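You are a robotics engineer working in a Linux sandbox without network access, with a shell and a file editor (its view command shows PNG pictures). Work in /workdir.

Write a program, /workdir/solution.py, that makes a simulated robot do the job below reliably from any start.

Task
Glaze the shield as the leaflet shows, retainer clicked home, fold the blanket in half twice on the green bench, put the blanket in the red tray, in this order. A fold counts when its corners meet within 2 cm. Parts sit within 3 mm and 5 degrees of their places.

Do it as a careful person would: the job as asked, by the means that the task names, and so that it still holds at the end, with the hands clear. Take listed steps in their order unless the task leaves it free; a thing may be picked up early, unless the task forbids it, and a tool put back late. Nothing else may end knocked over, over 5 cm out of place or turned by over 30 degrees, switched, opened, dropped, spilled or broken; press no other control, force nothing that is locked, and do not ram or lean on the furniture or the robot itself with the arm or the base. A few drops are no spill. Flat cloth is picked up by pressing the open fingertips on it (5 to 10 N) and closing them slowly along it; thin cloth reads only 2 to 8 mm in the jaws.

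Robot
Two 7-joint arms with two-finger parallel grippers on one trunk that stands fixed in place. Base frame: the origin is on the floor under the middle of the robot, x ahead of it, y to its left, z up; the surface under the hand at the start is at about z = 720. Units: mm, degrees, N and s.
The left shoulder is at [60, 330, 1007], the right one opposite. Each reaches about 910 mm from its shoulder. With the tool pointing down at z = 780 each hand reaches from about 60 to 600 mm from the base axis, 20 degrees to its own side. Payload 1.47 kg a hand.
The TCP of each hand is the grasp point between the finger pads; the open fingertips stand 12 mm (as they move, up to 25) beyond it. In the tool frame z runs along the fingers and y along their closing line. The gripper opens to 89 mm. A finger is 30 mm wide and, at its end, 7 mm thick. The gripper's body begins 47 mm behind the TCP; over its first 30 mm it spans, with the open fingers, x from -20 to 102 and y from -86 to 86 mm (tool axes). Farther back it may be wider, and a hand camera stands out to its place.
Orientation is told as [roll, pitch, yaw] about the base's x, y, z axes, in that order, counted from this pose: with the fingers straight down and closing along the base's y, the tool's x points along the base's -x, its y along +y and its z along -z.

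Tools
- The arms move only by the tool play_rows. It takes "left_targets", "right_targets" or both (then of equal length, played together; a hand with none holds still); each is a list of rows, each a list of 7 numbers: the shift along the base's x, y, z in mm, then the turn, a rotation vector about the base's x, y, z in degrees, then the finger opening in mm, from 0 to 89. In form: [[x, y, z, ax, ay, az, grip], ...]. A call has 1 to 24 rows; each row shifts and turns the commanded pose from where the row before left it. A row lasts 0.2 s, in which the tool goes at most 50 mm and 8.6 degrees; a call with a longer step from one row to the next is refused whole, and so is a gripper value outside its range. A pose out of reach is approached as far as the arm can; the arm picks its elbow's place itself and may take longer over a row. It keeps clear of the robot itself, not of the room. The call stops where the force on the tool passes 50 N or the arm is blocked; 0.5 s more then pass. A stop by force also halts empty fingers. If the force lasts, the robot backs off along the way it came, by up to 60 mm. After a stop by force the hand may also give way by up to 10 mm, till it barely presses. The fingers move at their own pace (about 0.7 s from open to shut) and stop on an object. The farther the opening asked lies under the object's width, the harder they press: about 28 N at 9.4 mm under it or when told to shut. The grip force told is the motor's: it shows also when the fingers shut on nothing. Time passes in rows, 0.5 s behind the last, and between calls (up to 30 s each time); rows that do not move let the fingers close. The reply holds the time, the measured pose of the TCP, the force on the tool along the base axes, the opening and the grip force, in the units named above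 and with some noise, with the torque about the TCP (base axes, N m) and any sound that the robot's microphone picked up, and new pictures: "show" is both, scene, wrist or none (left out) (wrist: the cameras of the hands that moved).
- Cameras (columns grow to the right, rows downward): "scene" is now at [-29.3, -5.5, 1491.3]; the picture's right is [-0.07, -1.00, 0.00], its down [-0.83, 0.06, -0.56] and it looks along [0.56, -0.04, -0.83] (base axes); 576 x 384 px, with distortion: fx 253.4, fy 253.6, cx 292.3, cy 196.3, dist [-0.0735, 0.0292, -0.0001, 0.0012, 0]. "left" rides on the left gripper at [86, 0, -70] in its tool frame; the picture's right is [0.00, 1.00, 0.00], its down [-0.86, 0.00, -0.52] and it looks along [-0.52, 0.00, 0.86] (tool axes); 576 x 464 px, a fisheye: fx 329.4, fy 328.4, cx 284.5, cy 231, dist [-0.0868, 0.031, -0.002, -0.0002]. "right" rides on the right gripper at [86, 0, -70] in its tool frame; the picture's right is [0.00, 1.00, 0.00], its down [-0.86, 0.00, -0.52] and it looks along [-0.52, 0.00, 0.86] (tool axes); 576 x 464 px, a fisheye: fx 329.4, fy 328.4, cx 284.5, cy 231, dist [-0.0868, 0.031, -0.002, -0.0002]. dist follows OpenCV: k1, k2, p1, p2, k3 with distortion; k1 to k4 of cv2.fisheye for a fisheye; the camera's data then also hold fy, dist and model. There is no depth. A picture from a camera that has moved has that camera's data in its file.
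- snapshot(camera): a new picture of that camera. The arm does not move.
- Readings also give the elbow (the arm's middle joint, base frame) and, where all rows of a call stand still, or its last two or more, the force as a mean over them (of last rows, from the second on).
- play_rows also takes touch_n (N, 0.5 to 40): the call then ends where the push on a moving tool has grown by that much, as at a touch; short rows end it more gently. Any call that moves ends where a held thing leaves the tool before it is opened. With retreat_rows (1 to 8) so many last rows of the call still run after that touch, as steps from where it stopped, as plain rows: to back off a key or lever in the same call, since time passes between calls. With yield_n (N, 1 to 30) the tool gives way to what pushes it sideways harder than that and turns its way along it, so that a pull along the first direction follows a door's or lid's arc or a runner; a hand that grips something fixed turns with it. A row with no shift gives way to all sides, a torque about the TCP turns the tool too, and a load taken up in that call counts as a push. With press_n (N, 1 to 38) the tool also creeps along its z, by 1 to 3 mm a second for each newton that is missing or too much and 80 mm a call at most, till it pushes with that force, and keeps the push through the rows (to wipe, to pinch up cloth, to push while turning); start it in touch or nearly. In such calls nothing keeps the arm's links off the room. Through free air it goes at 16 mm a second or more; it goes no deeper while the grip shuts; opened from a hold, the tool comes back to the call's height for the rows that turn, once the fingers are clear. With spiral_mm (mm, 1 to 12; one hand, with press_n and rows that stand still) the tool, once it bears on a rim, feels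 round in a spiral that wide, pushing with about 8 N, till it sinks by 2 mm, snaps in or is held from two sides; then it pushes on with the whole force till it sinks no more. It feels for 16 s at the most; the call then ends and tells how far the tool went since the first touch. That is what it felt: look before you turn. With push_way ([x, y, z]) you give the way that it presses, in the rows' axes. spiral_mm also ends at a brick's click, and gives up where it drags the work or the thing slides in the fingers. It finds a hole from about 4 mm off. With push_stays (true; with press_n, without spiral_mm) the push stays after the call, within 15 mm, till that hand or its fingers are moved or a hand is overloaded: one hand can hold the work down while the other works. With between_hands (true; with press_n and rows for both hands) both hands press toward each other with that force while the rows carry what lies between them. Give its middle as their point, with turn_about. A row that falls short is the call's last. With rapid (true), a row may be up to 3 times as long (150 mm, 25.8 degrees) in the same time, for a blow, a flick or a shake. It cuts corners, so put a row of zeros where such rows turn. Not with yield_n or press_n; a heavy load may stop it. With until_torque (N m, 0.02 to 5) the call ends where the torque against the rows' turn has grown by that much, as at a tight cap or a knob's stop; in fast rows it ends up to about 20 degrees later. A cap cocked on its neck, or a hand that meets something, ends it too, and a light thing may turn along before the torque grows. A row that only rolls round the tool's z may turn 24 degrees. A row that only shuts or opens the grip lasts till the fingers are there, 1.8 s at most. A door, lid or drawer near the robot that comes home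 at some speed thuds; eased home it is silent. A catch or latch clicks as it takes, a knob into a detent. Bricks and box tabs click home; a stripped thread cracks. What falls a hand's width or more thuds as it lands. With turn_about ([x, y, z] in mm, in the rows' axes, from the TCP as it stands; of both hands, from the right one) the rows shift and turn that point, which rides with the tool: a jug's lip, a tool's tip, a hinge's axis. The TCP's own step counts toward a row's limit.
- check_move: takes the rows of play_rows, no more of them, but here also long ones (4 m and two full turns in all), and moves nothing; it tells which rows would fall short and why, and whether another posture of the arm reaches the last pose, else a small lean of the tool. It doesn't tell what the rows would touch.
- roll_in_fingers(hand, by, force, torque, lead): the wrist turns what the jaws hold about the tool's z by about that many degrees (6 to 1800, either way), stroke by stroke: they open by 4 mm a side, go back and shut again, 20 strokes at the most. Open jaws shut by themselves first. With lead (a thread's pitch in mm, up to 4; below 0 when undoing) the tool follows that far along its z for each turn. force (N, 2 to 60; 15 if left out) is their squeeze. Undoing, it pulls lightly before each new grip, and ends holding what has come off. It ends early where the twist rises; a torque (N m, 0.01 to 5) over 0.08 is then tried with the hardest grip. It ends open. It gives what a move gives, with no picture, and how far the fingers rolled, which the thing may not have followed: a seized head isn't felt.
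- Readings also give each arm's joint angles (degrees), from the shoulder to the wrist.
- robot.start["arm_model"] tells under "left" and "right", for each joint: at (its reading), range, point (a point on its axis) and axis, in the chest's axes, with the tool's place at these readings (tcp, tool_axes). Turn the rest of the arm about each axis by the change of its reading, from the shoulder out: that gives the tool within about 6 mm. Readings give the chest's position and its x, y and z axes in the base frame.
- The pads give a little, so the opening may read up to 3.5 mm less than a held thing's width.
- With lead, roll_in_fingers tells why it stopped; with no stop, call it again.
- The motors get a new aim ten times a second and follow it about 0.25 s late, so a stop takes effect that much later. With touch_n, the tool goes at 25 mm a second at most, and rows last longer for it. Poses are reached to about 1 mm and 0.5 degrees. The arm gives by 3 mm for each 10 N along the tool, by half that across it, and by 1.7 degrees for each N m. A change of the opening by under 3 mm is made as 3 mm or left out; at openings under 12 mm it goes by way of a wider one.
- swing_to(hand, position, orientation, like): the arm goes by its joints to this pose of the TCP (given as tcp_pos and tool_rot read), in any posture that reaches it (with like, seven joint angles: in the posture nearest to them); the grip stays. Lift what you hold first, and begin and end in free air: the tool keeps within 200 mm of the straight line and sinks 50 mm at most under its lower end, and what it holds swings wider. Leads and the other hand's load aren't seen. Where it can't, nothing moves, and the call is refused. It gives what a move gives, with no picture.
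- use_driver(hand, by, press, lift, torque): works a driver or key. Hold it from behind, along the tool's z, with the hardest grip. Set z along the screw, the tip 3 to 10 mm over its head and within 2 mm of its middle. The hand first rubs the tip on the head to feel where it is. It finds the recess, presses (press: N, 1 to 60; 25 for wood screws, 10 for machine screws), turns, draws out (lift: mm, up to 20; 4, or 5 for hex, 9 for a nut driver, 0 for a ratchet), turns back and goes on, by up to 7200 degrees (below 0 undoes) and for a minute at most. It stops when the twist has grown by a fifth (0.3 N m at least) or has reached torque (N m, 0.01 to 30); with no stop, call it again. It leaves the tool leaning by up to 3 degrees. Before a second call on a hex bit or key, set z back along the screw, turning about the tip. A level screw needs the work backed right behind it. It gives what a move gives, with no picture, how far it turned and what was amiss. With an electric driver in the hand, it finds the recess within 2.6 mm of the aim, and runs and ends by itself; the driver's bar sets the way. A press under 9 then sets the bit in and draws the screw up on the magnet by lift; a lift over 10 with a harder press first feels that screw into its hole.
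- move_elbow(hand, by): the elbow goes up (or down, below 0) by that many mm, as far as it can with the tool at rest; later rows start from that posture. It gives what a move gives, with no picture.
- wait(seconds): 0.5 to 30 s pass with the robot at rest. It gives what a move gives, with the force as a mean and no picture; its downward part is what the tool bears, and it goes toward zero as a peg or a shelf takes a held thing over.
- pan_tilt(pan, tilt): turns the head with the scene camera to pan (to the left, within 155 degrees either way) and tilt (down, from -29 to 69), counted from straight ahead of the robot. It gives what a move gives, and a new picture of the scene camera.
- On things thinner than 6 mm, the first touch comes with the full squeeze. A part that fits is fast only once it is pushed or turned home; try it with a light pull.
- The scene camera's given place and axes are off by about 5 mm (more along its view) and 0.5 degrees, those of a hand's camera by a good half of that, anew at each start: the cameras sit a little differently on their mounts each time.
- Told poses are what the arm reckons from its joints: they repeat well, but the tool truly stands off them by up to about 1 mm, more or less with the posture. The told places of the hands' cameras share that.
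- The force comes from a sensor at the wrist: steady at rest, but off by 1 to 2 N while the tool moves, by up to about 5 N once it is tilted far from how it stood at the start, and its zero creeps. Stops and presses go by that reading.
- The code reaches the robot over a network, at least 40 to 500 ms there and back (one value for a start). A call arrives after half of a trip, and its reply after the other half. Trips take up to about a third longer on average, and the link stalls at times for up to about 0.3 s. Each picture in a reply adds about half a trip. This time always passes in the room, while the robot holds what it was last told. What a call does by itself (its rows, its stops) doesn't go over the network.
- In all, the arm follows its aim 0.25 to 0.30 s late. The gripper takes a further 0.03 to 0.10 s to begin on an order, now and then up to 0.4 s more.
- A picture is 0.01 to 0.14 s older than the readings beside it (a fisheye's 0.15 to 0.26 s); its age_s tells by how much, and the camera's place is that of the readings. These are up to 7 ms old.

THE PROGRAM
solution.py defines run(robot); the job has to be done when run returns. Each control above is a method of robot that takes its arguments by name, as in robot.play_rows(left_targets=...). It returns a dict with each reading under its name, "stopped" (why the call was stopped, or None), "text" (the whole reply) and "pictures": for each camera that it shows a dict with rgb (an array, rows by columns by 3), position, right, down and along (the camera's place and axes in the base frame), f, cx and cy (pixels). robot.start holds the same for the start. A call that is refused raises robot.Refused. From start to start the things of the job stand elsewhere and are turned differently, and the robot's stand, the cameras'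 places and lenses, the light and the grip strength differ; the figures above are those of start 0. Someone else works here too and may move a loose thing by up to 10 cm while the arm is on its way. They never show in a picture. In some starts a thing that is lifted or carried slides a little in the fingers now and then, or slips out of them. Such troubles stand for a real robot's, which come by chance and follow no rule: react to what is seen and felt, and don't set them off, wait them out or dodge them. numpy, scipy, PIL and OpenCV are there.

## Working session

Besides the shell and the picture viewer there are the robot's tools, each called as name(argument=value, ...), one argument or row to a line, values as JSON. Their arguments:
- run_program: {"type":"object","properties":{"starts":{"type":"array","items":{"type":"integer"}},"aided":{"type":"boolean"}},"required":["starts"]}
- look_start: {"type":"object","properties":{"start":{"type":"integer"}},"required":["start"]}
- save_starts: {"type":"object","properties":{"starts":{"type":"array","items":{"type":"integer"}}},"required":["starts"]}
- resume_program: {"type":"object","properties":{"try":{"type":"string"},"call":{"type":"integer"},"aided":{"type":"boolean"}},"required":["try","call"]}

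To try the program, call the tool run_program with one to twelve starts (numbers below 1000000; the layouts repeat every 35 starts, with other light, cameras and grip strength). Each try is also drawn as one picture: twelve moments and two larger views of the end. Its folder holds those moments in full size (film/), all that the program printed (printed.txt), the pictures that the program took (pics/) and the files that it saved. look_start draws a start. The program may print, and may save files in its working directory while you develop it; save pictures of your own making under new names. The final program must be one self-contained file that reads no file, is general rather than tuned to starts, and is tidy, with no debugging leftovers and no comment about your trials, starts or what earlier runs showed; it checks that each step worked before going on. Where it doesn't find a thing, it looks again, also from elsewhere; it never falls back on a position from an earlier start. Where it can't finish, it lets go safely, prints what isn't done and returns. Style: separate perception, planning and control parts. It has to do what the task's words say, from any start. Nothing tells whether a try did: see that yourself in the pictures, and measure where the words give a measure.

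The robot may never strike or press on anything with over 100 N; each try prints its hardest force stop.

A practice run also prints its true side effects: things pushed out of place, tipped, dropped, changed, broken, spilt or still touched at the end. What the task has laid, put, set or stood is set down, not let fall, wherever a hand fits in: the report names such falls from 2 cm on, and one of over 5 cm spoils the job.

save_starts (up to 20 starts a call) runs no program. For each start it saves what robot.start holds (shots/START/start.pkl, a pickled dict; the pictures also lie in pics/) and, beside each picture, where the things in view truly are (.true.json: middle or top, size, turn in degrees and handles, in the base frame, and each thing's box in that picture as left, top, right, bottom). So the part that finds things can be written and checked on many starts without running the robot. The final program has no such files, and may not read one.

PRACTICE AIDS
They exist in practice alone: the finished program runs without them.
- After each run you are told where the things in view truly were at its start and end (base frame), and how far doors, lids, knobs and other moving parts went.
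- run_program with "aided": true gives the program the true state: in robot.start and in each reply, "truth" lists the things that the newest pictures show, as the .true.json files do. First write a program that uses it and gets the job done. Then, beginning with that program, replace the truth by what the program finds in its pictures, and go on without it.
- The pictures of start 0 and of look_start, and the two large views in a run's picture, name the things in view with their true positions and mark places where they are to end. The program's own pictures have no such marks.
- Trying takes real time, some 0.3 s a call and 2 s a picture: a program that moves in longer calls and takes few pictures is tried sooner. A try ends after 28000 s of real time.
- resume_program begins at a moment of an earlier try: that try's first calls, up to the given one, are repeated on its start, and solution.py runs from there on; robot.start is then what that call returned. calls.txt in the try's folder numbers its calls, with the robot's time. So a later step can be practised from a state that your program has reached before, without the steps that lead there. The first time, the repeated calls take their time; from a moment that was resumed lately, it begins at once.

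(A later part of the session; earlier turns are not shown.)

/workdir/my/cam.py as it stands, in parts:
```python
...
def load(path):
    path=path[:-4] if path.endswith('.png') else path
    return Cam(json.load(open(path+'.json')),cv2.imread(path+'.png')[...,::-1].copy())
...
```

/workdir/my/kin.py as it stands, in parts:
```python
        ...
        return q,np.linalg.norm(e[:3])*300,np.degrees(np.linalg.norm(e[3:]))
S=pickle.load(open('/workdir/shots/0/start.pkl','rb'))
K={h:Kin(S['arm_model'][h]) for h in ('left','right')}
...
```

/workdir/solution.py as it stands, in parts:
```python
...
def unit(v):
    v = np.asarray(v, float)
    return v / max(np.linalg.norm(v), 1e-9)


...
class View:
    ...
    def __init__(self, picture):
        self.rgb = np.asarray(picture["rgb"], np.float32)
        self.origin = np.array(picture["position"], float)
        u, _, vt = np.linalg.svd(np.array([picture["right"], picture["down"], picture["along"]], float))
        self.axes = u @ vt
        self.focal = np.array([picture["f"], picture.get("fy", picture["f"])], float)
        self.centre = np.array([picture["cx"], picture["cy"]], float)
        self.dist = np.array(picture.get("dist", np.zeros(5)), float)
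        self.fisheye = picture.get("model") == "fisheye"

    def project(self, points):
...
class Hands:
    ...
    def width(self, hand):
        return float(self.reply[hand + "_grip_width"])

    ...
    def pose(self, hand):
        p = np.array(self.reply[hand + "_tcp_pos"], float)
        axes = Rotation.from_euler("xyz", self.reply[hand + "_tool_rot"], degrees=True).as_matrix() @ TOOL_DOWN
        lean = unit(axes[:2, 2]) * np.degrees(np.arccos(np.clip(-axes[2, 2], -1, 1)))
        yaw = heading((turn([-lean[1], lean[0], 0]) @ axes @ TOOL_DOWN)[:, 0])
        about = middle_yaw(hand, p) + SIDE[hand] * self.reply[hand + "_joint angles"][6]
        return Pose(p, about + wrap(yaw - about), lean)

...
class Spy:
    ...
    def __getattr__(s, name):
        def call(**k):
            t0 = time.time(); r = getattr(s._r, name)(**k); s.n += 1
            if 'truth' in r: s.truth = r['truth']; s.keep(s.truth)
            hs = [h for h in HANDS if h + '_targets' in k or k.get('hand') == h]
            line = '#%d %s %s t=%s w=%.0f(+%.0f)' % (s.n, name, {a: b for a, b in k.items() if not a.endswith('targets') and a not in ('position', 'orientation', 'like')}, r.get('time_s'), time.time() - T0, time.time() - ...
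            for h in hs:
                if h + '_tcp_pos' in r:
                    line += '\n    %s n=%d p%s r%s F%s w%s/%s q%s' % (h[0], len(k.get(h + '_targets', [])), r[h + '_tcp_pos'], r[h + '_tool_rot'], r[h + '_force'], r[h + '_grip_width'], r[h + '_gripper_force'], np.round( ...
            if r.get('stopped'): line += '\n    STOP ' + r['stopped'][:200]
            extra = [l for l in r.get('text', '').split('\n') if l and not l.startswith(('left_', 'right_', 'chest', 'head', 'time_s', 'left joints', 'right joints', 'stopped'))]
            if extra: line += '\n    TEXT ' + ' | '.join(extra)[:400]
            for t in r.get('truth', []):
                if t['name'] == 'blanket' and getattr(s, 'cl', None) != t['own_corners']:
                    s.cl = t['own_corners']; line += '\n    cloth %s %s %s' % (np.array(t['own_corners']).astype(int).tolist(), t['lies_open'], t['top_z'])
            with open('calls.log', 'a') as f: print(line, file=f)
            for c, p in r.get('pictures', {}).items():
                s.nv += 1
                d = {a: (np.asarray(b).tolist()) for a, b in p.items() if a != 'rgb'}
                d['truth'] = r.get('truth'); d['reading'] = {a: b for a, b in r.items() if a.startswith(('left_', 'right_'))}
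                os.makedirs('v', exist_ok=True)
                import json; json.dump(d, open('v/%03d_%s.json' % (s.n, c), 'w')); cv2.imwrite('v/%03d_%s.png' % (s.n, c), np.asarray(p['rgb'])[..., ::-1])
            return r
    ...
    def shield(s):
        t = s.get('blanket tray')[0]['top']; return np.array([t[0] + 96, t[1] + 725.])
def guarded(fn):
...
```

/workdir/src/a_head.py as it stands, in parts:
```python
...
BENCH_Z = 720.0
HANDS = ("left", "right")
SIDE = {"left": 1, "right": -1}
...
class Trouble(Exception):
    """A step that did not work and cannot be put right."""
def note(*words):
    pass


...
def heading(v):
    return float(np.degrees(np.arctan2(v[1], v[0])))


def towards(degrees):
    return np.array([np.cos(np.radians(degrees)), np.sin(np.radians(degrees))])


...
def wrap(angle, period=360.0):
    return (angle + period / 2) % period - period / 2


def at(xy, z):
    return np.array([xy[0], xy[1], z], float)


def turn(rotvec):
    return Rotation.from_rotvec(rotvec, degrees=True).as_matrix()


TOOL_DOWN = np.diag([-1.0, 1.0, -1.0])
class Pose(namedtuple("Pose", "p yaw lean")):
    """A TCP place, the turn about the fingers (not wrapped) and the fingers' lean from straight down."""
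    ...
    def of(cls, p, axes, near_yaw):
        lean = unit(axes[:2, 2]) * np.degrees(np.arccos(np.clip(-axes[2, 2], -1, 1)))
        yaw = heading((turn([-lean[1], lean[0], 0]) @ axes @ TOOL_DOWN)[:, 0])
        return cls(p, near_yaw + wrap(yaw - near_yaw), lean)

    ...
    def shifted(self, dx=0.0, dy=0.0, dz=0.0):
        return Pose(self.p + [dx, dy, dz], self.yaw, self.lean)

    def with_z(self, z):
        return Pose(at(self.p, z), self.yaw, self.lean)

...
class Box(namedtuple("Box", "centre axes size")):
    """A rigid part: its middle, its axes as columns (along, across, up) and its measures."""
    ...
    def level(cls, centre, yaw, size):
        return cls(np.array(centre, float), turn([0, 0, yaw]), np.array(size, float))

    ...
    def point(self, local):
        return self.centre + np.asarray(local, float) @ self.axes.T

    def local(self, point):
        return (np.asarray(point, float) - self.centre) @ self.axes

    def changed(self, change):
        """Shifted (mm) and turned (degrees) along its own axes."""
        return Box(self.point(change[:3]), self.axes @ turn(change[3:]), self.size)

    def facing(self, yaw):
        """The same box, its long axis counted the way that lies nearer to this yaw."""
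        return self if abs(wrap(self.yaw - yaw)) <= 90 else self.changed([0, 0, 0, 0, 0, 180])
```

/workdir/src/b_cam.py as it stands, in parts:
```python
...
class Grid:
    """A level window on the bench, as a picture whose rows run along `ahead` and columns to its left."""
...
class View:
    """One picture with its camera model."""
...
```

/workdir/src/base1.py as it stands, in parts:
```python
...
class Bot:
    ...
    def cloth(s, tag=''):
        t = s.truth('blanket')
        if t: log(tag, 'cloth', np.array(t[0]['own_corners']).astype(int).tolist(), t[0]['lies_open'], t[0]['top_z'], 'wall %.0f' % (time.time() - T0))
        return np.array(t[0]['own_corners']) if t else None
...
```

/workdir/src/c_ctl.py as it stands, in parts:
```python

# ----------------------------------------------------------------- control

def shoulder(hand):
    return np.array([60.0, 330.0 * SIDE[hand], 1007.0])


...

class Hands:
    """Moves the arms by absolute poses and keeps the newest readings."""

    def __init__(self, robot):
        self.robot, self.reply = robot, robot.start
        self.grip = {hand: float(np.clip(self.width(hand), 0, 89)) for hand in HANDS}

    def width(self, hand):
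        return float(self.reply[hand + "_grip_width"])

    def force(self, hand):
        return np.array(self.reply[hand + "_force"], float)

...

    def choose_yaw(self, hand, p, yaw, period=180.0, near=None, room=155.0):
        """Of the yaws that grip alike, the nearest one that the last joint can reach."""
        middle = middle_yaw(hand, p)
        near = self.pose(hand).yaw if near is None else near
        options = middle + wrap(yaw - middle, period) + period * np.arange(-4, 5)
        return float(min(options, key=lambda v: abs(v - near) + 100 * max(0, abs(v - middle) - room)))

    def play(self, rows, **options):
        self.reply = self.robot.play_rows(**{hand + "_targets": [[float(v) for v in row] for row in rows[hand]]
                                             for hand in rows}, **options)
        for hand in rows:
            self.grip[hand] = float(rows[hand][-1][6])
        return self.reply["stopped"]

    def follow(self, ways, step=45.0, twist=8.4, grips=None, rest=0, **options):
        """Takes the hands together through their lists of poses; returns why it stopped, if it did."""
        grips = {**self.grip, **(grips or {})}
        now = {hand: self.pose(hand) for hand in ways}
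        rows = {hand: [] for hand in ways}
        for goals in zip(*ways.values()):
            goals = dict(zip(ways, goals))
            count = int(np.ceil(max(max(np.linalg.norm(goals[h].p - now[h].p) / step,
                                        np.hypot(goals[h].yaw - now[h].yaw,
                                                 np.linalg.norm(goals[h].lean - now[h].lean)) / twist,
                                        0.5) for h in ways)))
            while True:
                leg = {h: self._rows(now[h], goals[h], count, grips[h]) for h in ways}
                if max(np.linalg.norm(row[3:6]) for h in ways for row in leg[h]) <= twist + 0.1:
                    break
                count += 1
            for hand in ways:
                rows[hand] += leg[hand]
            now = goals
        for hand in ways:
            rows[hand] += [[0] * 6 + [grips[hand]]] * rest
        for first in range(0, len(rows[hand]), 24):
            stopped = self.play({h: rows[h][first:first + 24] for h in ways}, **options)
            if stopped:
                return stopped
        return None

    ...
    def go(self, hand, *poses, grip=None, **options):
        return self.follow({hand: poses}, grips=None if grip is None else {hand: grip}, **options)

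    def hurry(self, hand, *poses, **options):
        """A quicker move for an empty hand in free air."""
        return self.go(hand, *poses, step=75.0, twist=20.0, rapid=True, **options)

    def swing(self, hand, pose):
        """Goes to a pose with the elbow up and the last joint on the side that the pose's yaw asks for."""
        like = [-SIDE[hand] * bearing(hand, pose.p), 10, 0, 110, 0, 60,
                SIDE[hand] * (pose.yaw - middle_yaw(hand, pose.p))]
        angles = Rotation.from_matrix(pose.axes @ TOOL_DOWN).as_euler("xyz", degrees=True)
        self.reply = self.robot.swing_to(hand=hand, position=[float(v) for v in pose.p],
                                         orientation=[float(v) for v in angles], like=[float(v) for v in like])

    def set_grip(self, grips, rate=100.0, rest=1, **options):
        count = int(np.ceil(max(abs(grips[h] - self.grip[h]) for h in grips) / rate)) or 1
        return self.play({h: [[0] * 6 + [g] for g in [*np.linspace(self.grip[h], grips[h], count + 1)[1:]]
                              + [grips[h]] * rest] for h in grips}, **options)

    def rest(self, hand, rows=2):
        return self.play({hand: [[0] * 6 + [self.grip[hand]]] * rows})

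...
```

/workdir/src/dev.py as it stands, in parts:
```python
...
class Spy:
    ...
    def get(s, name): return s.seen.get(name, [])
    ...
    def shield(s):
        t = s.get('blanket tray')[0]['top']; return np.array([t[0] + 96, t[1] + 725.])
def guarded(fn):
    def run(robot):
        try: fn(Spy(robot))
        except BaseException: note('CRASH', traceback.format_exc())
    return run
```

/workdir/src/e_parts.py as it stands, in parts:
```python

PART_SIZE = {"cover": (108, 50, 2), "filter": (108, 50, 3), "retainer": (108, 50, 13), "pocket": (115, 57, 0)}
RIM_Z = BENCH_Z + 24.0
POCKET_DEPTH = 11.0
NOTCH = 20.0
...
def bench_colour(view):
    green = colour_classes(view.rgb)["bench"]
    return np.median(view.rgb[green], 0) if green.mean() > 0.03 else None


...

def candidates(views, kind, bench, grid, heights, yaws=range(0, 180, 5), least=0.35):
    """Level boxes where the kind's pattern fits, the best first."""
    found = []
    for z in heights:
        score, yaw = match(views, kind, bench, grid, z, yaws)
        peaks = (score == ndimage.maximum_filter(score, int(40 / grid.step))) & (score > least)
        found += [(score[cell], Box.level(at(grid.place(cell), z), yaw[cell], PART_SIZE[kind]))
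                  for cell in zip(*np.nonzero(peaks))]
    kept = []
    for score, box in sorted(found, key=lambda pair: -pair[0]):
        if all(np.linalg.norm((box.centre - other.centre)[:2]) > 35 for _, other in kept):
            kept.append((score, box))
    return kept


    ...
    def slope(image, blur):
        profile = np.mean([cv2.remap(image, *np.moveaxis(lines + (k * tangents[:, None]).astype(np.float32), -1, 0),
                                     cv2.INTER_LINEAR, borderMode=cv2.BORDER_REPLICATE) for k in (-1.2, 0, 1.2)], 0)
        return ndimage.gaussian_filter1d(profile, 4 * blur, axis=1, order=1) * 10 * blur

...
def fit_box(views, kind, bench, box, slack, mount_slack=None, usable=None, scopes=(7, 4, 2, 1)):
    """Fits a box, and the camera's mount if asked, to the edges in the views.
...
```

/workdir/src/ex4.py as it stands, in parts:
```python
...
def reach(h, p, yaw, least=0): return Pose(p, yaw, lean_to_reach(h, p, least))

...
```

```bash
cd /workdir && python3 - <<'E'
import json,numpy as np
o=[]
for s in range(35):
    T={}
    for c in ('scene','left','right'):
        for t in json.load(open(f'shots/{s}/pics/000_{c}.true.json'))['things']: T[t['name']]=t
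    if 'lens retainer' in T: r=np.array(T['lens retainer']['centre'][:2]); o.append((int(np.linalg.norm(r-[60,330])),s,r.tolist()))
print(sorted(o)[-6:], len(o))
E
python3 - <<'E'
s=open('/workdir/src/c_ctl.py').read()
i=s.index('def shoulder'); j=s.index('class Hands')
plan=s[i:j]
open('/workdir/src/f_reach.py','w').write('''

# ---------------------------------------------------------------- planning

def shoulder(hand):
    return np.array([60.0, 330.0 * SIDE[hand], 1007.0])


def bearing(hand, p):
    return heading(np.asarray(p[:2]) - shoulder(hand)[:2])


def within_reach(hand, pose):
    """Whether the wrist stays near enough to the shoulder to leave the elbow some bend."""
    way = pose.axes[:, 2]
    out = pose.p - 247 * way - shoulder(hand)
    return np.hypot(out @ way, np.linalg.norm(np.cross(out, way)) - 76) < 636


def tip_reach(opening):
    """How far the fingertips stand beyond the TCP."""
    return float(np.interp(opening, [0, 15, 30, 50, 70, 89], [24.3, 24.8, 24.7, 22.6, 18.6, 12.0]))


def reaching(hand, tips, yaw, lean=(0.0, 0.0), way=None, opening=0.0):
    """The pose with the fingertips at this place, leaning along `way` as much more as the arm's reach asks."""
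    way = towards(bearing(hand, tips)) if way is None else way
    for extra in range(0, 62, 2):
        pose = Pose(tips, yaw, np.array(lean) + extra * way)
        pose = pose.shifted(*(-tip_reach(opening) * pose.axes[:, 2]))
        if within_reach(hand, pose):
            break
    return pose


def middle_yaw(hand, p):
    """The yaw at which the last joint stands in the middle of its range."""
    return bearing(hand, p) + 180 * SIDE[hand]


def workable_yaw(hand, p, yaw, near, period=180.0, room=155.0):
    """Of the yaws that grip alike, the nearest one that the last joint can reach."""
    middle = middle_yaw(hand, p)
    options = middle + wrap(yaw - middle, period) + period * np.arange(-2, 3)
    return float(min(options, key=lambda v: abs(v - near) + 100 * max(0, abs(v - middle) - room)))


def looking_at(hand, target, height, yaw, aside=0.0):
    """The pose, `height` above a point, from which the hand's camera sees it well clear of the fingers."""
    place = target[:2] + towards(yaw) * (86 - 0.4 * (height + 70)) + towards(yaw + 90) * aside
    return reaching(hand, at(place, target[2] + height - tip_reach(0)), yaw)
''')
s='''

# ----------------------------------------------------------------- control

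'''+s[j:]
a=s.index('    def choose_yaw'); b=s.index('    def play')
s=s[:a]+s[b:]
s=s.replace('''        self.grip = {hand: float(np.clip(self.width(hand), 0, 89)) for hand in HANDS}
''','''        self.grip = {hand: float(np.clip(self.width(hand), 0, 89)) for hand in HANDS}
        self.mounts = {}
''')
s=s.replace("grips=None, rest=0, **options):\n        \"\"\"Takes","grips=None, rest=0, show=None, **options):\n        \"\"\"Takes")
s=s.replace('''        for first in range(0, len(rows[hand]), 24):
            stopped''','''        for first in range(0, len(rows[hand]), 24):
            if show and first + 24 >= len(rows[hand]):
                options["show"] = show
            stopped''')
a=s.index('    def rest(')
s=s[:a]+'''    def rest(self, hand, rows=2, **options):
        return self.play({hand: [[0] * 6 + [self.grip[hand]]] * rows}, **options)

    def view(self, hand):
        """The picture of the hand's camera, placed by the tool's pose and the camera's mount."""
        if hand not in self.reply.get("pictures", {}):
            self.rest(hand, show="wrist")
        view, pose = View(self.reply["pictures"][hand]), self.pose(hand)
        offset, axes = self.mounts.setdefault(hand, ((view.origin - pose.p) @ pose.axes, view.axes @ pose.axes))
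        view.origin, view.axes = pose.p + pose.axes @ offset, axes @ pose.axes.T
        return view

    def remount(self, hand, change):
        offset, axes = self.mounts[hand]
        self.mounts[hand] = offset + change[:3] @ axes, turn(change[3:]) @ axes

    def look_from(self, hand, *poses, grip=None):
        """Takes an empty hand there and looks."""
        self.hurry(hand, *poses, grip=grip, rest=3, show="wrist")
        return self.view(hand)

    def scene(self):
        return View(self.robot.snapshot(camera="scene")["pictures"]["scene"])
'''
open('/workdir/src/h_hands.py','w').write(s)
E
cd /workdir; mkdir -p src/old; mv src/{base0,base1,ex1,ex2,ex3,ex4,gl0}.py src/old/; cp src/c_ctl.py src/old/
cat > src/g_glplan.py <<'E'


PLAY = 0.5
GRIP_WIDTH = 50.0


def grasp_pose(hand, part, shift):
    """The fingers astride the part's long edges, `shift` from its middle, in line with its slope."""
    along = part.axes[:, 0]
    pitch = np.clip(np.degrees(np.arcsin(along[2])), -25, 25)
    uphill_back = part.yaw + 180 * (pitch > 0)
    middle = middle_yaw(hand, part.centre)
    yaw = workable_yaw(hand, part.centre, part.yaw, middle + wrap(uphill_back - middle) * (abs(pitch) > 8))
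    lean = towards(part.yaw) * pitch * (abs(pitch) > 2)
    lowest = min(part.point([shift, side, -part.size[2] / 2])[2] for side in (-25, 25))
    pose = Pose(part.point([shift, 0, 0]), yaw, lean)
    sink = pose.p[2] - lowest + (-5.0 if part.size[2] > 8 else 1.3)
    return pose.shifted(*(pose.axes[:, 2] * (sink - tip_reach(GRIP_WIDTH))))


def in_tool(pose, part):
    """The part in the tool's axes, its long axis pointing away from the camera."""
    part = part.facing(pose.yaw)
    return Box((part.centre - pose.p) @ pose.axes, pose.axes.T @ part.axes, part.size)


def in_room(pose, held):
    return Box(pose.p + pose.axes @ held.centre, pose.axes @ held.axes, held.size)


def tool_for(held, centre, axes, near_yaw):
    """The tool's pose that puts the held part there."""
    tool_axes = axes @ held.axes.T
    return Pose.of(centre - tool_axes @ held.centre, tool_axes, near_yaw)


def overhang(held):
    """How far the fingertips stand out under the held part."""
    return max(tip_reach(GRIP_WIDTH) - held.point([0, side, -held.size[2] / 2])[2] for side in (-25, 25))


def held_squarely(held):
    """Whether the fingers would pass through the pocket's notches and bring the part down to its seat."""
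    slant = np.degrees(np.arccos(min(abs(held.axes[2, 2]), 1)))
    return abs(held.centre[0]) < 3.0 and slant < 5 and overhang(held) < 4.0


def insertion_path(pocket, held, floor, yaw):
    """One corner dips into the pocket and slides into the pocket's corner; then the part is levelled and sunk."""
    corner = held.size / 2 * (-1, 1, -1)

    def tool(inset, height, pitch, roll):
        axes = pocket.axes @ turn([-roll, -pitch, 0])
        place = pocket.point([corner[0] - PLAY + inset, corner[1] + PLAY - inset, height])
        return tool_for(held, place - axes @ corner, axes, yaw)

    return [tool(2.0, 5, 2.5, 5), tool(2.0, -3, 2.5, 5), tool(-0.6, -3, 2.5, 5), tool(-0.8, -3, 0, 5),
            tool(-1.0, -3, 0, 0), tool(-0.6, floor - RIM_Z - 3, 0, 0)]


def is_seated(part, pocket, floor):
    return (np.abs(pocket.local(part.centre)[:2]).max() < 2.0 and abs(wrap(part.yaw - pocket.yaw, 180)) < 2.5
            and part.tilt < 2.0 and abs(part.centre[2] - part.size[2] / 2 - floor) < 2.2)
E
cat > src/i_glaze.py <<'E'


class Glazier:
    """Fills the shield's pocket with the left hand."""

    HAND = "left"
    ORDER = ("cover", "filter", "cover", "retainer")
    CARRY_Z = BENCH_Z + 92

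    def __init__(self, hands):
        self.hands, self.bench, self.pocket = hands, None, None
        self.stands, self.hints = {}, {}

    def glaze(self):
        self.find_pocket()
        self.calibrate()
        step = 0
        for _ in range(24):
            kind = self.ORDER[step]
            floor = RIM_Z - POCKET_DEPTH + sum(PART_SIZE[under][2] for under in self.ORDER[:step])
            outcome = self.fit_part(step, kind, floor)
            note("OUTCOME", step, kind, outcome)
            if outcome == "seated":
                step += 1
            elif outcome == "blocked" and step:
                step -= 1
                self.hints[step] = self.pocket.centre
            if step == len(self.ORDER):
                return
        raise Trouble(f"the {self.ORDER[step]} would not go into the shield")

    def fit_part(self, step, kind, floor):
        part = self.find_part(kind, self.hints.get(step))
        self.hints[step] = part.centre
        if kind != "retainer" and is_seated(part, self.pocket, floor):
            return "seated"
        if part.tilt < 3:
            self.stands.setdefault(step, part)
        held = self.pick(part)
        if held is None:
            return "missed"
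        for _ in range(4):
            held = self.carry(kind, held)
            if held is None:
                self.hints[step] = self.hands.pose(self.HAND).p
                return "lost"
            if not held_squarely(held):
                break
            if self.insert(kind, held, floor):
                self.let_go()
                return "seated"
        self.hints[step] = self.put_back(held, self.stands.get(step, part))
        return "blocked" if held_squarely(held) else "askew"

    def holding(self):
        return 43 < self.hands.width(self.HAND) < 54

    def look_at(self, target, height, yaw=180.0, aside=0.0):
        pose = looking_at(self.HAND, at(target, BENCH_Z), height, yaw, aside)
        if self.hands.grip[self.HAND] < GRIP_WIDTH:
            self.hands.go(self.HAND, pose, rest=3, show="wrist")
            return self.hands.view(self.HAND)
        return self.hands.look_from(self.HAND, pose)

    def find_pocket(self):
        places = [(520, 330), (620, 150), (620, 480), (500, -50)]
        for place in places if self.pocket is None else [self.pocket.centre] + places:
            view = self.look_at(place, 380)
            self.bench = bench_colour(view) if self.bench is None else self.bench
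            if self.bench is None:
                continue
            grid = Grid(view.origin, 400, 2.0)
            for _, box in candidates([view], "pocket", self.bench, grid, [RIM_Z], least=0.3)[:2]:
                if within_reach(self.HAND, Pose(box.centre, 0)):
                    yaw = workable_yaw(self.HAND, box.centre, box.yaw, 90)
                    close = self.look_at(box.centre, 110, yaw, 80 * (self.hands.grip[self.HAND] < GRIP_WIDTH))
                    box, _, share = fit_box([close], "pocket", self.bench, box, [12, 12, 3, 0, 0, 5])
                    note("pocket", box.centre, box.yaw, share)
                    if share > 0.7:
                        self.pocket = Box.level(at(box.centre, RIM_Z), box.yaw, box.size).facing(yaw)
                        return
        raise Trouble("the shield's pocket was not found")

    def calibrate(self):
        """Looks at the pocket from several sides to learn how the camera sits on its mount."""
        for _ in range(3):
            yaw = workable_yaw(self.HAND, self.pocket.centre, self.pocket.yaw, 90)
            views = [self.look_at(self.pocket.centre, *where)
                     for where in ((80, yaw), (130, yaw, 60), (110, yaw + 90), (100, yaw + 180))]
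            pocket, mount, share = fit_box(views, "pocket", self.bench, self.pocket, [10, 10, 0, 0, 0, 5],
                                           [3, 3, 3, 0.4, 0.4, 0.4])
            note("calibrated", pocket.centre, pocket.yaw, mount, share)
            if share > 0.85:
                self.hands.remount(self.HAND, mount)
                self.pocket = pocket
                return
            self.find_pocket()
        raise Trouble("the pocket could not be measured")

    def find_part(self, kind, hint):
        """Looks where the part was last, then all round the shield, and measures it from close by."""
        middle = self.pocket.centre[:2]
        places = [(middle + shift, height) for shift, height in
                  (((-110, -110), 290), ((-110, 60), 240), ((-60, -300), 290), ((60, -100), 330), ((-120, -30), 170))]
        for place, height in places if hint is None else [(hint, 190)] + places:
            view = self.look_at(place, height)
            found = candidates([view], kind, self.bench, Grid(place, 1.1 * height + 40, 2.0),
                               BENCH_Z + np.array([4, 14, 26]), least=0.4 if hint is None else 0.3)[:5]
            if hint is not None:
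                found.sort(key=lambda pair: np.linalg.norm((pair[1].centre - hint)[:2]) - 200 * pair[0])
            note("candidates", kind, [(round(float(s), 2), b.centre.round().tolist()) for s, b in found])
            for _, box in found[:3]:
                part = self.measure_part(kind, box)
                if part is not None:
                    return part
        raise Trouble(f"no {kind} was found")

    def measure_part(self, kind, box):
        yaw = workable_yaw(self.HAND, box.centre, box.yaw, 180)
        views = [self.look_at(box.centre, box.centre[2] - BENCH_Z + 105, yaw, aside) for aside in (-30, 30)]
        part, share = locate_part(views, kind, self.bench, box)
        note("measured", kind, None if part is None else (part.centre, round(part.yaw, 1), round(part.tilt, 1)), share)
        return part if share > 0.55 else None

    def pick(self, part):
        """Grips the part by its long edges and lifts it; returns how it lies in the hand."""
        hands, hand = self.hands, self.HAND
        for shift in (0, 28, -28):
            pose = grasp_pose(hand, part, shift)
            back = -pose.axes[:, 2]
            hands.go(hand, pose.shifted(*(50 * back)), pose.shifted(*(14 * back)), grip=62, step=25, rest=1)
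            hands.go(hand, pose, step=2.5, touch_n=3, rest=1)
            short = (hands.pose(hand).p - pose.p) @ back
            if short < 2.5 + part.size[2] / 2:
                hands.set_grip({hand: 38}, rate=8)
                note("grip", shift, short, hands.width(hand), hands.force(hand), hands.pose(hand).p - pose.p)
                held = in_tool(hands.pose(hand), part)
                if self.holding():
                    self.rise()
                    return held._replace(centre=held.centre * (1, 0, 1))
                self.let_go()
                return None
            note("touched early", shift, short)
            hands.go(hand, pose.shifted(*(50 * back)), step=25)
        self.rise()
        return None

    def rise(self):
        pose = self.hands.pose(self.HAND)
        self.hands.go(self.HAND, pose.with_z(max(pose.p[2] + 25, self.CARRY_Z)), step=25)

    def let_go(self):
        self.hands.set_grip({self.HAND: 60}, rate=11)
        self.rise()

    def carry(self, kind, held):
        """Brings the part over the pocket and measures both; returns None if the part is lost."""
        for _ in range(3):
            yaw = workable_yaw(self.HAND, self.pocket.centre, self.pocket.yaw, 90)
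            self.pocket = self.pocket.facing(yaw)
            if self.holding():
                self.hands.go(self.HAND, Pose(at(self.pocket.point([36, 0, 0]), self.CARRY_Z), yaw),
                              step=35, rest=3, show="wrist")
            if not self.holding():
                self.hands.set_grip({self.HAND: 62})
                return None
            view, pose = self.hands.view(self.HAND), self.hands.pose(self.HAND)
            part, share = locate_held(view, kind, self.bench, in_room(pose, held))
            held = in_tool(pose, part) if share > 0.5 else held
            pocket, _, seen = fit_box([view], "pocket", self.bench, self.pocket, [6, 6, 0, 0, 0, 2],
                                      usable=lambda marks: marks[:, 0] < -NOTCH)
            note("carry", held.centre, Rotation.from_matrix(TOOL_DOWN @ held.axes).as_rotvec(degrees=True), share,
                 "over", overhang(held), "pocket", pocket.centre - self.pocket.centre, pocket.yaw, seen)
            if seen > 0.7:
                self.pocket = pocket
                break
            self.find_pocket()
        return held

    def insert(self, kind, held, floor):
        hands, hand = self.hands, self.HAND
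        path = insertion_path(self.pocket, held, floor, hands.pose(hand).yaw)
        hands.go(hand, path[0].shifted(dz=12), path[0], step=20, rest=1)
        if self.holding():
            stopped = hands.go(hand, *path[1:], step=1.3, twist=1.0, touch_n=6)
            bottom = in_room(hands.pose(hand), held).point([0, 0, -held.size[2] / 2])
            note("inserted", stopped and stopped[:60], "gap", bottom[2] - floor, self.pocket.local(bottom), hands.force(hand))
            if self.holding() and bottom[2] - floor < max(overhang(held), 0.4) + 1.1:
                if kind != "retainer" or self.click():
                    return True
        self.rise()
        return False

    def click(self):
        before = self.hands.pose(self.HAND).p
        self.hands.rest(self.HAND, 14, press_n=34)
        note("press", self.hands.pose(self.HAND).p - before, self.hands.force(self.HAND), {k: v for k, v in self.hands.reply.items() if not k.startswith(("left", "right", "chest", "head", "truth", "text"))}, self.hands.reply["text"][-400:])
        return True

    def put_back(self, held, stand):
        """Sets the held part down level where it came from, to be gripped anew."""
        hands, hand = self.hands, self.HAND
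        yaw = workable_yaw(hand, stand.centre, stand.yaw, 180)
        pose = tool_for(held, stand.centre, turn([0, 0, yaw]), yaw)
        hands.go(hand, pose.with_z(self.CARRY_Z), pose.shifted(dz=15), step=30)
        hands.go(hand, pose.shifted(dz=-15), step=2.5, touch_n=3)
        place = hands.pose(hand).p
        self.let_go()
        return place
E
cat >> src/e_parts.py <<'E'


def locate_part(views, kind, bench, guess):
    """The part's pose near a guess, however it is tilted, and the share of its edges that were seen."""
    heights = guess.centre[2] + np.arange(-12, 25, 6)
    starts = candidates(views, kind, bench, Grid(guess.centre, 110, 1.5), heights[heights > BENCH_Z], least=0.2)
    starts.sort(key=lambda pair: np.linalg.norm((pair[1].centre - guess.centre)[:2]) - 100 * pair[0])
    best, most = None, 0.0
    for (_, start), (roll, pitch) in itertools.product(starts[:2], itertools.product((0, -20, 20), (0, -15, 15))):
        box, _, share = fit_box(views, kind, bench, start.changed([0, 0, 0, roll, pitch, 0]), [15, 15, 15, 20, 15, 15],
                                scopes=(10, 6, 3, 2, 1))
        if share > most + 0.03 and box.centre[2] > BENCH_Z - 3 and box.tilt < 60:
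            best, most = box, share
        if most > 0.8:
            break
    return best, most


def locate_held(view, kind, bench, guess):
    """The part between the fingers, which may have slid or tipped in them."""
    best, most = guess, 0.0
    for shift, pitch in itertools.product((0, -10, 10), (0, -12, 12)):
        box, _, share = fit_box([view], kind, bench, guess.changed([shift, 0, 0, 0, pitch, 0]), [6, 0.5, 3, 2, 4, 0.4],
                                usable=lambda marks: (marks[:, 0] < -20) | (marks[:, 0] > 53))
        if share > most + 0.08:
            best, most = box, share
        if most > 0.8:
            break
    return best, most
E
cat > src/x_gl.py <<'E'

def parts(robot): return [(u['name'][:6], u['centre'], u['yaw'], u['tilt']) for n in ('cover lens', 'filter lens', 'lens retainer', 'hand shield') for u in robot.get(n)]
def experiment(robot):
    H = Hands(robot); note('S', robot.shield())
    H.swing('right', Pose([380, -400, 1100], -90)); H.swing('left', Pose([480, 330, 1100], 180))
    G = Glazier(H)
    try: G.glaze()
    finally:
        G.look_at(G.pocket.centre, 100, 90); note('END', parts(robot), H.reply['time_s'])
run = guarded(experiment)
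E
cat > mk.sh <<'E'
#!/bin/bash
# mk.sh experiment : builds a development solution
cd /workdir/src; cat a_head.py b_cam.py e_parts.py d_outline.py f_reach.py g_glplan.py $(ls g_clplan.py 2>/dev/null) h_hands.py i_glaze.py $(ls j_fold.py 2>/dev/null) dev.py $1.py > ../solution.py
cd ..; python3 -c "import ast;ast.parse(open('solution.py').read())" && (python3 -m pyflakes solution.py 2>/dev/null | grep -v "imported but\|redefinition" | head)
E
chmod +x mk.sh; ./mk.sh x_gl; python3 -m pyflakes --version
```

```text
[(509, 25, [523.0, 118.0]), (529, 5, [560.0, 156.0]), (555, 30, [610.0, 255.0]), (561, 22, [549.0, 54.0]), (564, 17, [560.0, 69.0]), (564, 29, [619.0, 252.0])] 35
python3.13: No module named pyflakes
```

```bash
cd /workdir && cat > my/mock.py <<'E'
"""crude mock robot for catching python errors: python3 mock.py [start]"""
import sys, os, numpy as np, cv2, json, importlib.util, pickle
from scipy.spatial.transform import Rotation as Ro
START=int(sys.argv[1]) if len(sys.argv)>1 else 0
d='/tmp/mock_start%d'%START; os.system('rm -rf %s; mkdir -p %s'%(d,d)); os.chdir(d)
sp=importlib.util.spec_from_file_location('s','/workdir/solution.py'); m=importlib.util.module_from_spec(sp); sp.loader.exec_module(m)
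st=pickle.load(open('/workdir/shots/0/start.pkl','rb'))
S=np.array([[656,315],[756,465],[756,265]][START%3],float)
class Refused(Exception): pass
def rect(c,yaw,l,w,z): return m.Box.level(m.at(c,z),yaw,(l,w,0)).point(np.array([[1,1,0],[-1,1,0],[-1,-1,0],[1,-1,0]])*[l/2,w/2,0])
class R:
    Refused=Refused
    def __init__(s):
        s.t=0; s.P={h:m.Pose(st[h+'_tcp_pos'],0) for h in m.HANDS}; s.g={h:89. for h in m.HANDS}; s.w=dict(s.g); s.held={}
        B=lambda k,o,z,y:[k,m.Box.level(m.at(S+o,z),y,m.PART_SIZE[k])]
        s.parts=[B('cover',(-271,-95),733,5),B('cover',(-271,75),733,-7),B('filter',(-271,-10),733.5,0),B('retainer',(-230,-200),726.5,40)]
        x0=S[0]-361; yc=S[1]-355; s.o=np.array([x0,yc])
        s.shapes=[np.array(p,float)+s.o for p in ([(170,-90),(260,-130),(400,-60),(330,110),(200,80)],[(40,-200),(290,0),(40,210)],[(20,-180),(380,-100),(380,180),(20,180)],[(20,-180),(380,-180),(380,180),(20,180)])]
        s.cloth=s.shapes.pop(0); s.two=False; s.stage=0
        s.start=s.reply(['left','right','scene'])
    def pic(s,c):
        d={k:v for k,v in st['pictures'][c].items()}
        if c!='scene':
            A=s.P[c].axes; d['position']=s.P[c].p+A@[86,0,-70]; d['right']=A@[0,1,0]; d['down']=A@[-.856,0,-.517]; d['along']=A@[-.517,0,.856]
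        v=m.View(d); im=np.zeros(v.rgb.shape,np.uint8); im[:]=(120,105,88)
        def poly(P,col,a=1):
            Q=np.concatenate([np.linspace(p,q,30) for p,q in zip(P,np.roll(P,-1,0))]); uv=v.project(Q)
            o=im.copy(); cv2.fillPoly(o,[np.round(np.clip(uv,-2000,2000)*16).astype(np.int32)],col,cv2.LINE_AA,4); im[:]=im*(1-a)+o*a
        poly(rect(S+(-11,-335),0,700,1200,720),(85,97,71)); poly(rect(S,0,380,230,722),(100,55,42)); poly(rect(S,0,362,205,745),(45,43,40))
        poly(rect(S+(-99,0),90,115,57,744),(115,108,95)); poly(rect(S+(-99,0),90,109,51,744),(95,50,38))
        poly(rect(S+(-271,-10),0,70,200,726),(150,105,65)); poly(rect(S+(-96,-725),0,270,270,724),(140,45,32)); poly(rect(S+(-96,-725),0,270,270,755),(140,45,32))
        poly(np.array([[S[0]+70,S[1]-781,720],[S[0]+70,S[1]-361,720],[S[0]+150,S[1]-361,985],[S[0]+150,S[1]-781,985]]),(200,195,180))
        cl=s.cloth
        if s.two and min(s.P[h].p[2] for h in m.HANDS)>1000:
            a,b=s.P['left'].p,s.P['right'].p; poly(np.array([a,b,b-[0,0,340],a-[0,0,340]]),(160,95,47))
        else:
            if s.two and s.stage>=3: cl=np.array([(10,-180),(250,-180),(250,180),(10,180)])+s.o
            poly(np.c_[cl,np.full(len(cl),722.)],(160,95,47))
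        for k,b in sorted(s.parts,key=lambda p:p[1].centre[2]):
            q=np.array([[1,1,1],[-1,1,1],[-1,-1,1],[1,-1,1]])*b.size/2
            if k=='retainer':
                for z in np.linspace(-1,1,6):
                    for c_,hs in (((0,21.5),(54,3.5)),((0,-21.5),(54,3.5)),((50.5,0),(3.5,25)),((-50.5,0),(3.5,25))): poly(b.point(np.array([[1,1,0],[-1,1,0],[-1,-1,0],[1,-1,0]])*[*hs,0]+[*c_,6.5*z]),(200,160,55))
            else: poly(b.point(q),(28,55,32) if k=='filter' else (115,130,135),1 if k=='filter' else .6)
        d['rgb']=im; return d
    def reply(s,cams=(),stopped=None):
        r=dict(time_s=s.t,stopped=stopped,text='click',pictures={c:s.pic(c) for c in cams},sound='click')
        for h in m.HANDS:
            P=s.P[h]; r[h+'_tcp_pos']=P.p.round(1).tolist(); r[h+'_tool_rot']=Ro.from_matrix(P.axes@m.TOOL_DOWN).as_euler('xyz',degrees=True).round(1).tolist()
            q7=m.SIDE[h]*(P.yaw-m.middle_yaw(h,P.p))
            if abs(q7)>176 and s.t>0: print('q7',h,round(q7),s.t)
            if not m.within_reach(h,P.shifted(*(-12*m.unit(P.p-m.shoulder(h))))): print('reach',h,P.p,s.t)
            r[h+'_joint angles']=[0]*6+[q7]; r[h+'_force']=[0,0,0]; r[h+'_grip_width']=s.w[h]; r[h+'_gripper_force']=0
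        r['truth']=[dict(name='blanket tray',top=[S[0]-96,S[1]-725,724]),dict(name='blanket',own_corners=[[0,0,0]]*4,lies_open=0,top_z=0,centre=[*s.cloth.mean(0),0])]
        return r
    def play_rows(s,left_targets=None,right_targets=None,show=None,rapid=False,touch_n=None,press_n=None,**k):
        T={h:t for h,t in (('left',left_targets),('right',right_targets)) if t is not None}; stop=None
        assert len({len(t) for t in T.values()})==1
        for h,rows in T.items():
            assert 1<=len(rows)<=24,len(rows)
            for r in rows:
                assert np.linalg.norm(r[:3])<=(150 if rapid else 50) and np.linalg.norm(r[3:6])<=(25.8 if rapid else 8.6) and 0<=r[6]<=89,r
                P=s.P[h]; s.P[h]=P=m.Pose.of(P.p+r[:3],m.turn(r[3:6])@P.axes,P.yaw); tip=P.p+P.axes[:,2]*m.tip_reach(s.w[h])
                if h in s.held and s.held[h]!='cloth': s.held[h][0][1]=m.in_room(P,s.held[h][1])
                if r[6]<s.g[h] and h not in s.held and tip[2]<760:
                    for p in s.parts:
                        if r[6]<50 and s.g[h]>=50 and np.linalg.norm(p[1].centre-tip)<10: s.held[h]=(p,m.in_tool(P,p[1]))
                    if r[6]<3: s.held[h]='cloth'; s.two=len(s.held)==2
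                if r[6]>s.g[h] and h in s.held and r[6]>(50 if s.held[h]!='cloth' else 5):
                    if s.held.pop(h)=='cloth' and not s.held:
                        s.stage+=1; s.two=False
                        if s.shapes: s.cloth=s.shapes.pop(0)
                        elif s.stage==4: s.cloth=np.array([(72,-180),(250,-180),(250,180),(72,180)])+s.o
                        elif s.stage==5: s.cloth=np.array([(72,0),(250,0),(250,178),(72,178)])*[1,np.sign(s.o[1])]+s.o
                        else: s.cloth=rect(S+(-96,-725),0,178,178,0)[:,:2]
                s.g[h]=r[6]; s.w[h]=r[6] if h not in s.held else 3.2 if s.held[h]=='cloth' else 50
                if tip[2]<722 and (touch_n or press_n): s.P[h]=P.shifted(dz=722-tip[2]); stop='touch' if touch_n else None
                elif tip[2]<718: print('ram',h,tip,s.t)
                if touch_n and h in s.held and s.held[h]!='cloth':
                    b=s.held[h][0][1]; fl=max([733]+[p[1].centre[2]+p[1].size[2]/2 for p in s.parts if p is not s.held[h][0] and np.linalg.norm((p[1].centre-b.centre)[:2])<9]); gap=b.centre[2]-b.size[2]/2-fl
                    if gap<0: s.P[h]=P.shifted(dz=-gap); s.held[h][0][1]=m.in_room(s.P[h],s.held[h][1]); stop='touch'
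                if stop: break
        s.t+=.2*len(rows)+.7
        return s.reply(list(T) if show=='wrist' else ['scene'] if show=='scene' else list(T)+['scene'] if show=='both' else [],stop)
    def swing_to(s,hand,position,orientation,like=None):
        s.P[hand]=m.Pose.of(position,Ro.from_euler('xyz',orientation,degrees=True).as_matrix()@m.TOOL_DOWN,m.middle_yaw(hand,position)+m.SIDE[hand]*like[6]); s.t+=3; return s.reply()
    def snapshot(s,camera): return dict(pictures={camera:s.pic(camera)},text='taken')
    def pan_tilt(s,pan,tilt): return s.reply(['scene'])
r=R(); m.run(r); print('time',r.t); os.system('cut -c1-220 log.txt | tail -%s'%(sys.argv[2] if len(sys.argv)>2 else 40))
E
time python3 my/mock.py 0
```

```text
S [656. 315.]
pocket [557.  314.8 744.4] 90.01 1.00
calibrated [557. 315. 744.] 89.80 [ 0.1 -0.4  0.2  0.1  0.1 -0.2] 1.00
candidates cover [(0.99, [391.0, 219.0, 746.0]), (0.97, [391.0, 385.0, 746.0]), (0.5, [727.0, -155.0, 746.0])]
measured cover (array([384.6, 220. , 733.1]), 4.8, 0.1) 1.00
grip 0 0.01 50.00 [0. 0. 0.] [-0. -0.  0.]
carry [ 0.2 -0.  19.9] [ 0.   0.1 -0. ] 1.00 over 1.67 pocket [-0.  0.  0.] 89.86 1.00
inserted touch gap 0.47 [ -1.1   1.2 -10.5] [0. 0. 0.]
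OUTCOME 0 cover seated
candidates filter [(0.99, [383.0, 305.0, 734.0])]
measured filter (array([384.6, 305. , 733.5]), -0.1, 0.3) 1.00
grip 0 0.07 50.00 [0. 0. 0.] [ 0.  -0.1  0.1]
carry [-0.2 -0.1 19.4] [ 0.1  0.3 -0. ] 1.00 over 1.72 pocket [-0. -0.  0.] 89.87 1.00
inserted touch gap 0.37 [-1.2  1.2 -8.6] [0. 0. 0.]
OUTCOME 1 filter seated
candidates cover [(0.97, [391.0, 385.0, 746.0]), (0.48, [727.0, -155.0, 746.0])]
measured cover (array([384.5, 390.1, 732.9]), 172.9, 0.0) 1.00
grip 0 0.05 50.00 [0. 0. 0.] [ 0.1 -0.   0.1]
carry [ 0.2 -0.1 19.8] [ 0.   0.2 -0. ] 1.00 over 1.82 pocket [-0.  -0.1  0. ] 89.87 1.00
inserted touch gap 0.40 [-1.3  1.3 -5.6] [0. 0. 0.]
OUTCOME 2 cover seated
candidates retainer [(0.98, [429.0, 117.0, 734.0])]
measured retainer (array([425.8, 114.9, 726.2]), 39.8, 0.3) 1.00
grip 0 0.02 50.00 [0. 0. 0.] [0.1 0.  0. ]
carry [ 0.7 -0.1 20.2] [ 0. -0.  0.] 1.00 over -4.08 pocket [0.1 0.1 0. ] 89.78 1.00
inserted touch gap 0.50 [-1.4  1.5 -3.5] [0. 0. 0.]
press [0. 0. 0.] [0. 0. 0.] {'time_s': 123.79999999999997, 'stopped': None, 'pictures': {}, 'sound': 'click'} click
OUTCOME 3 retainer seated
END [] 127.70
time 127.69999999999996
real	0m12.604s
user	0m12.246s
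sys	0m0.403s
```

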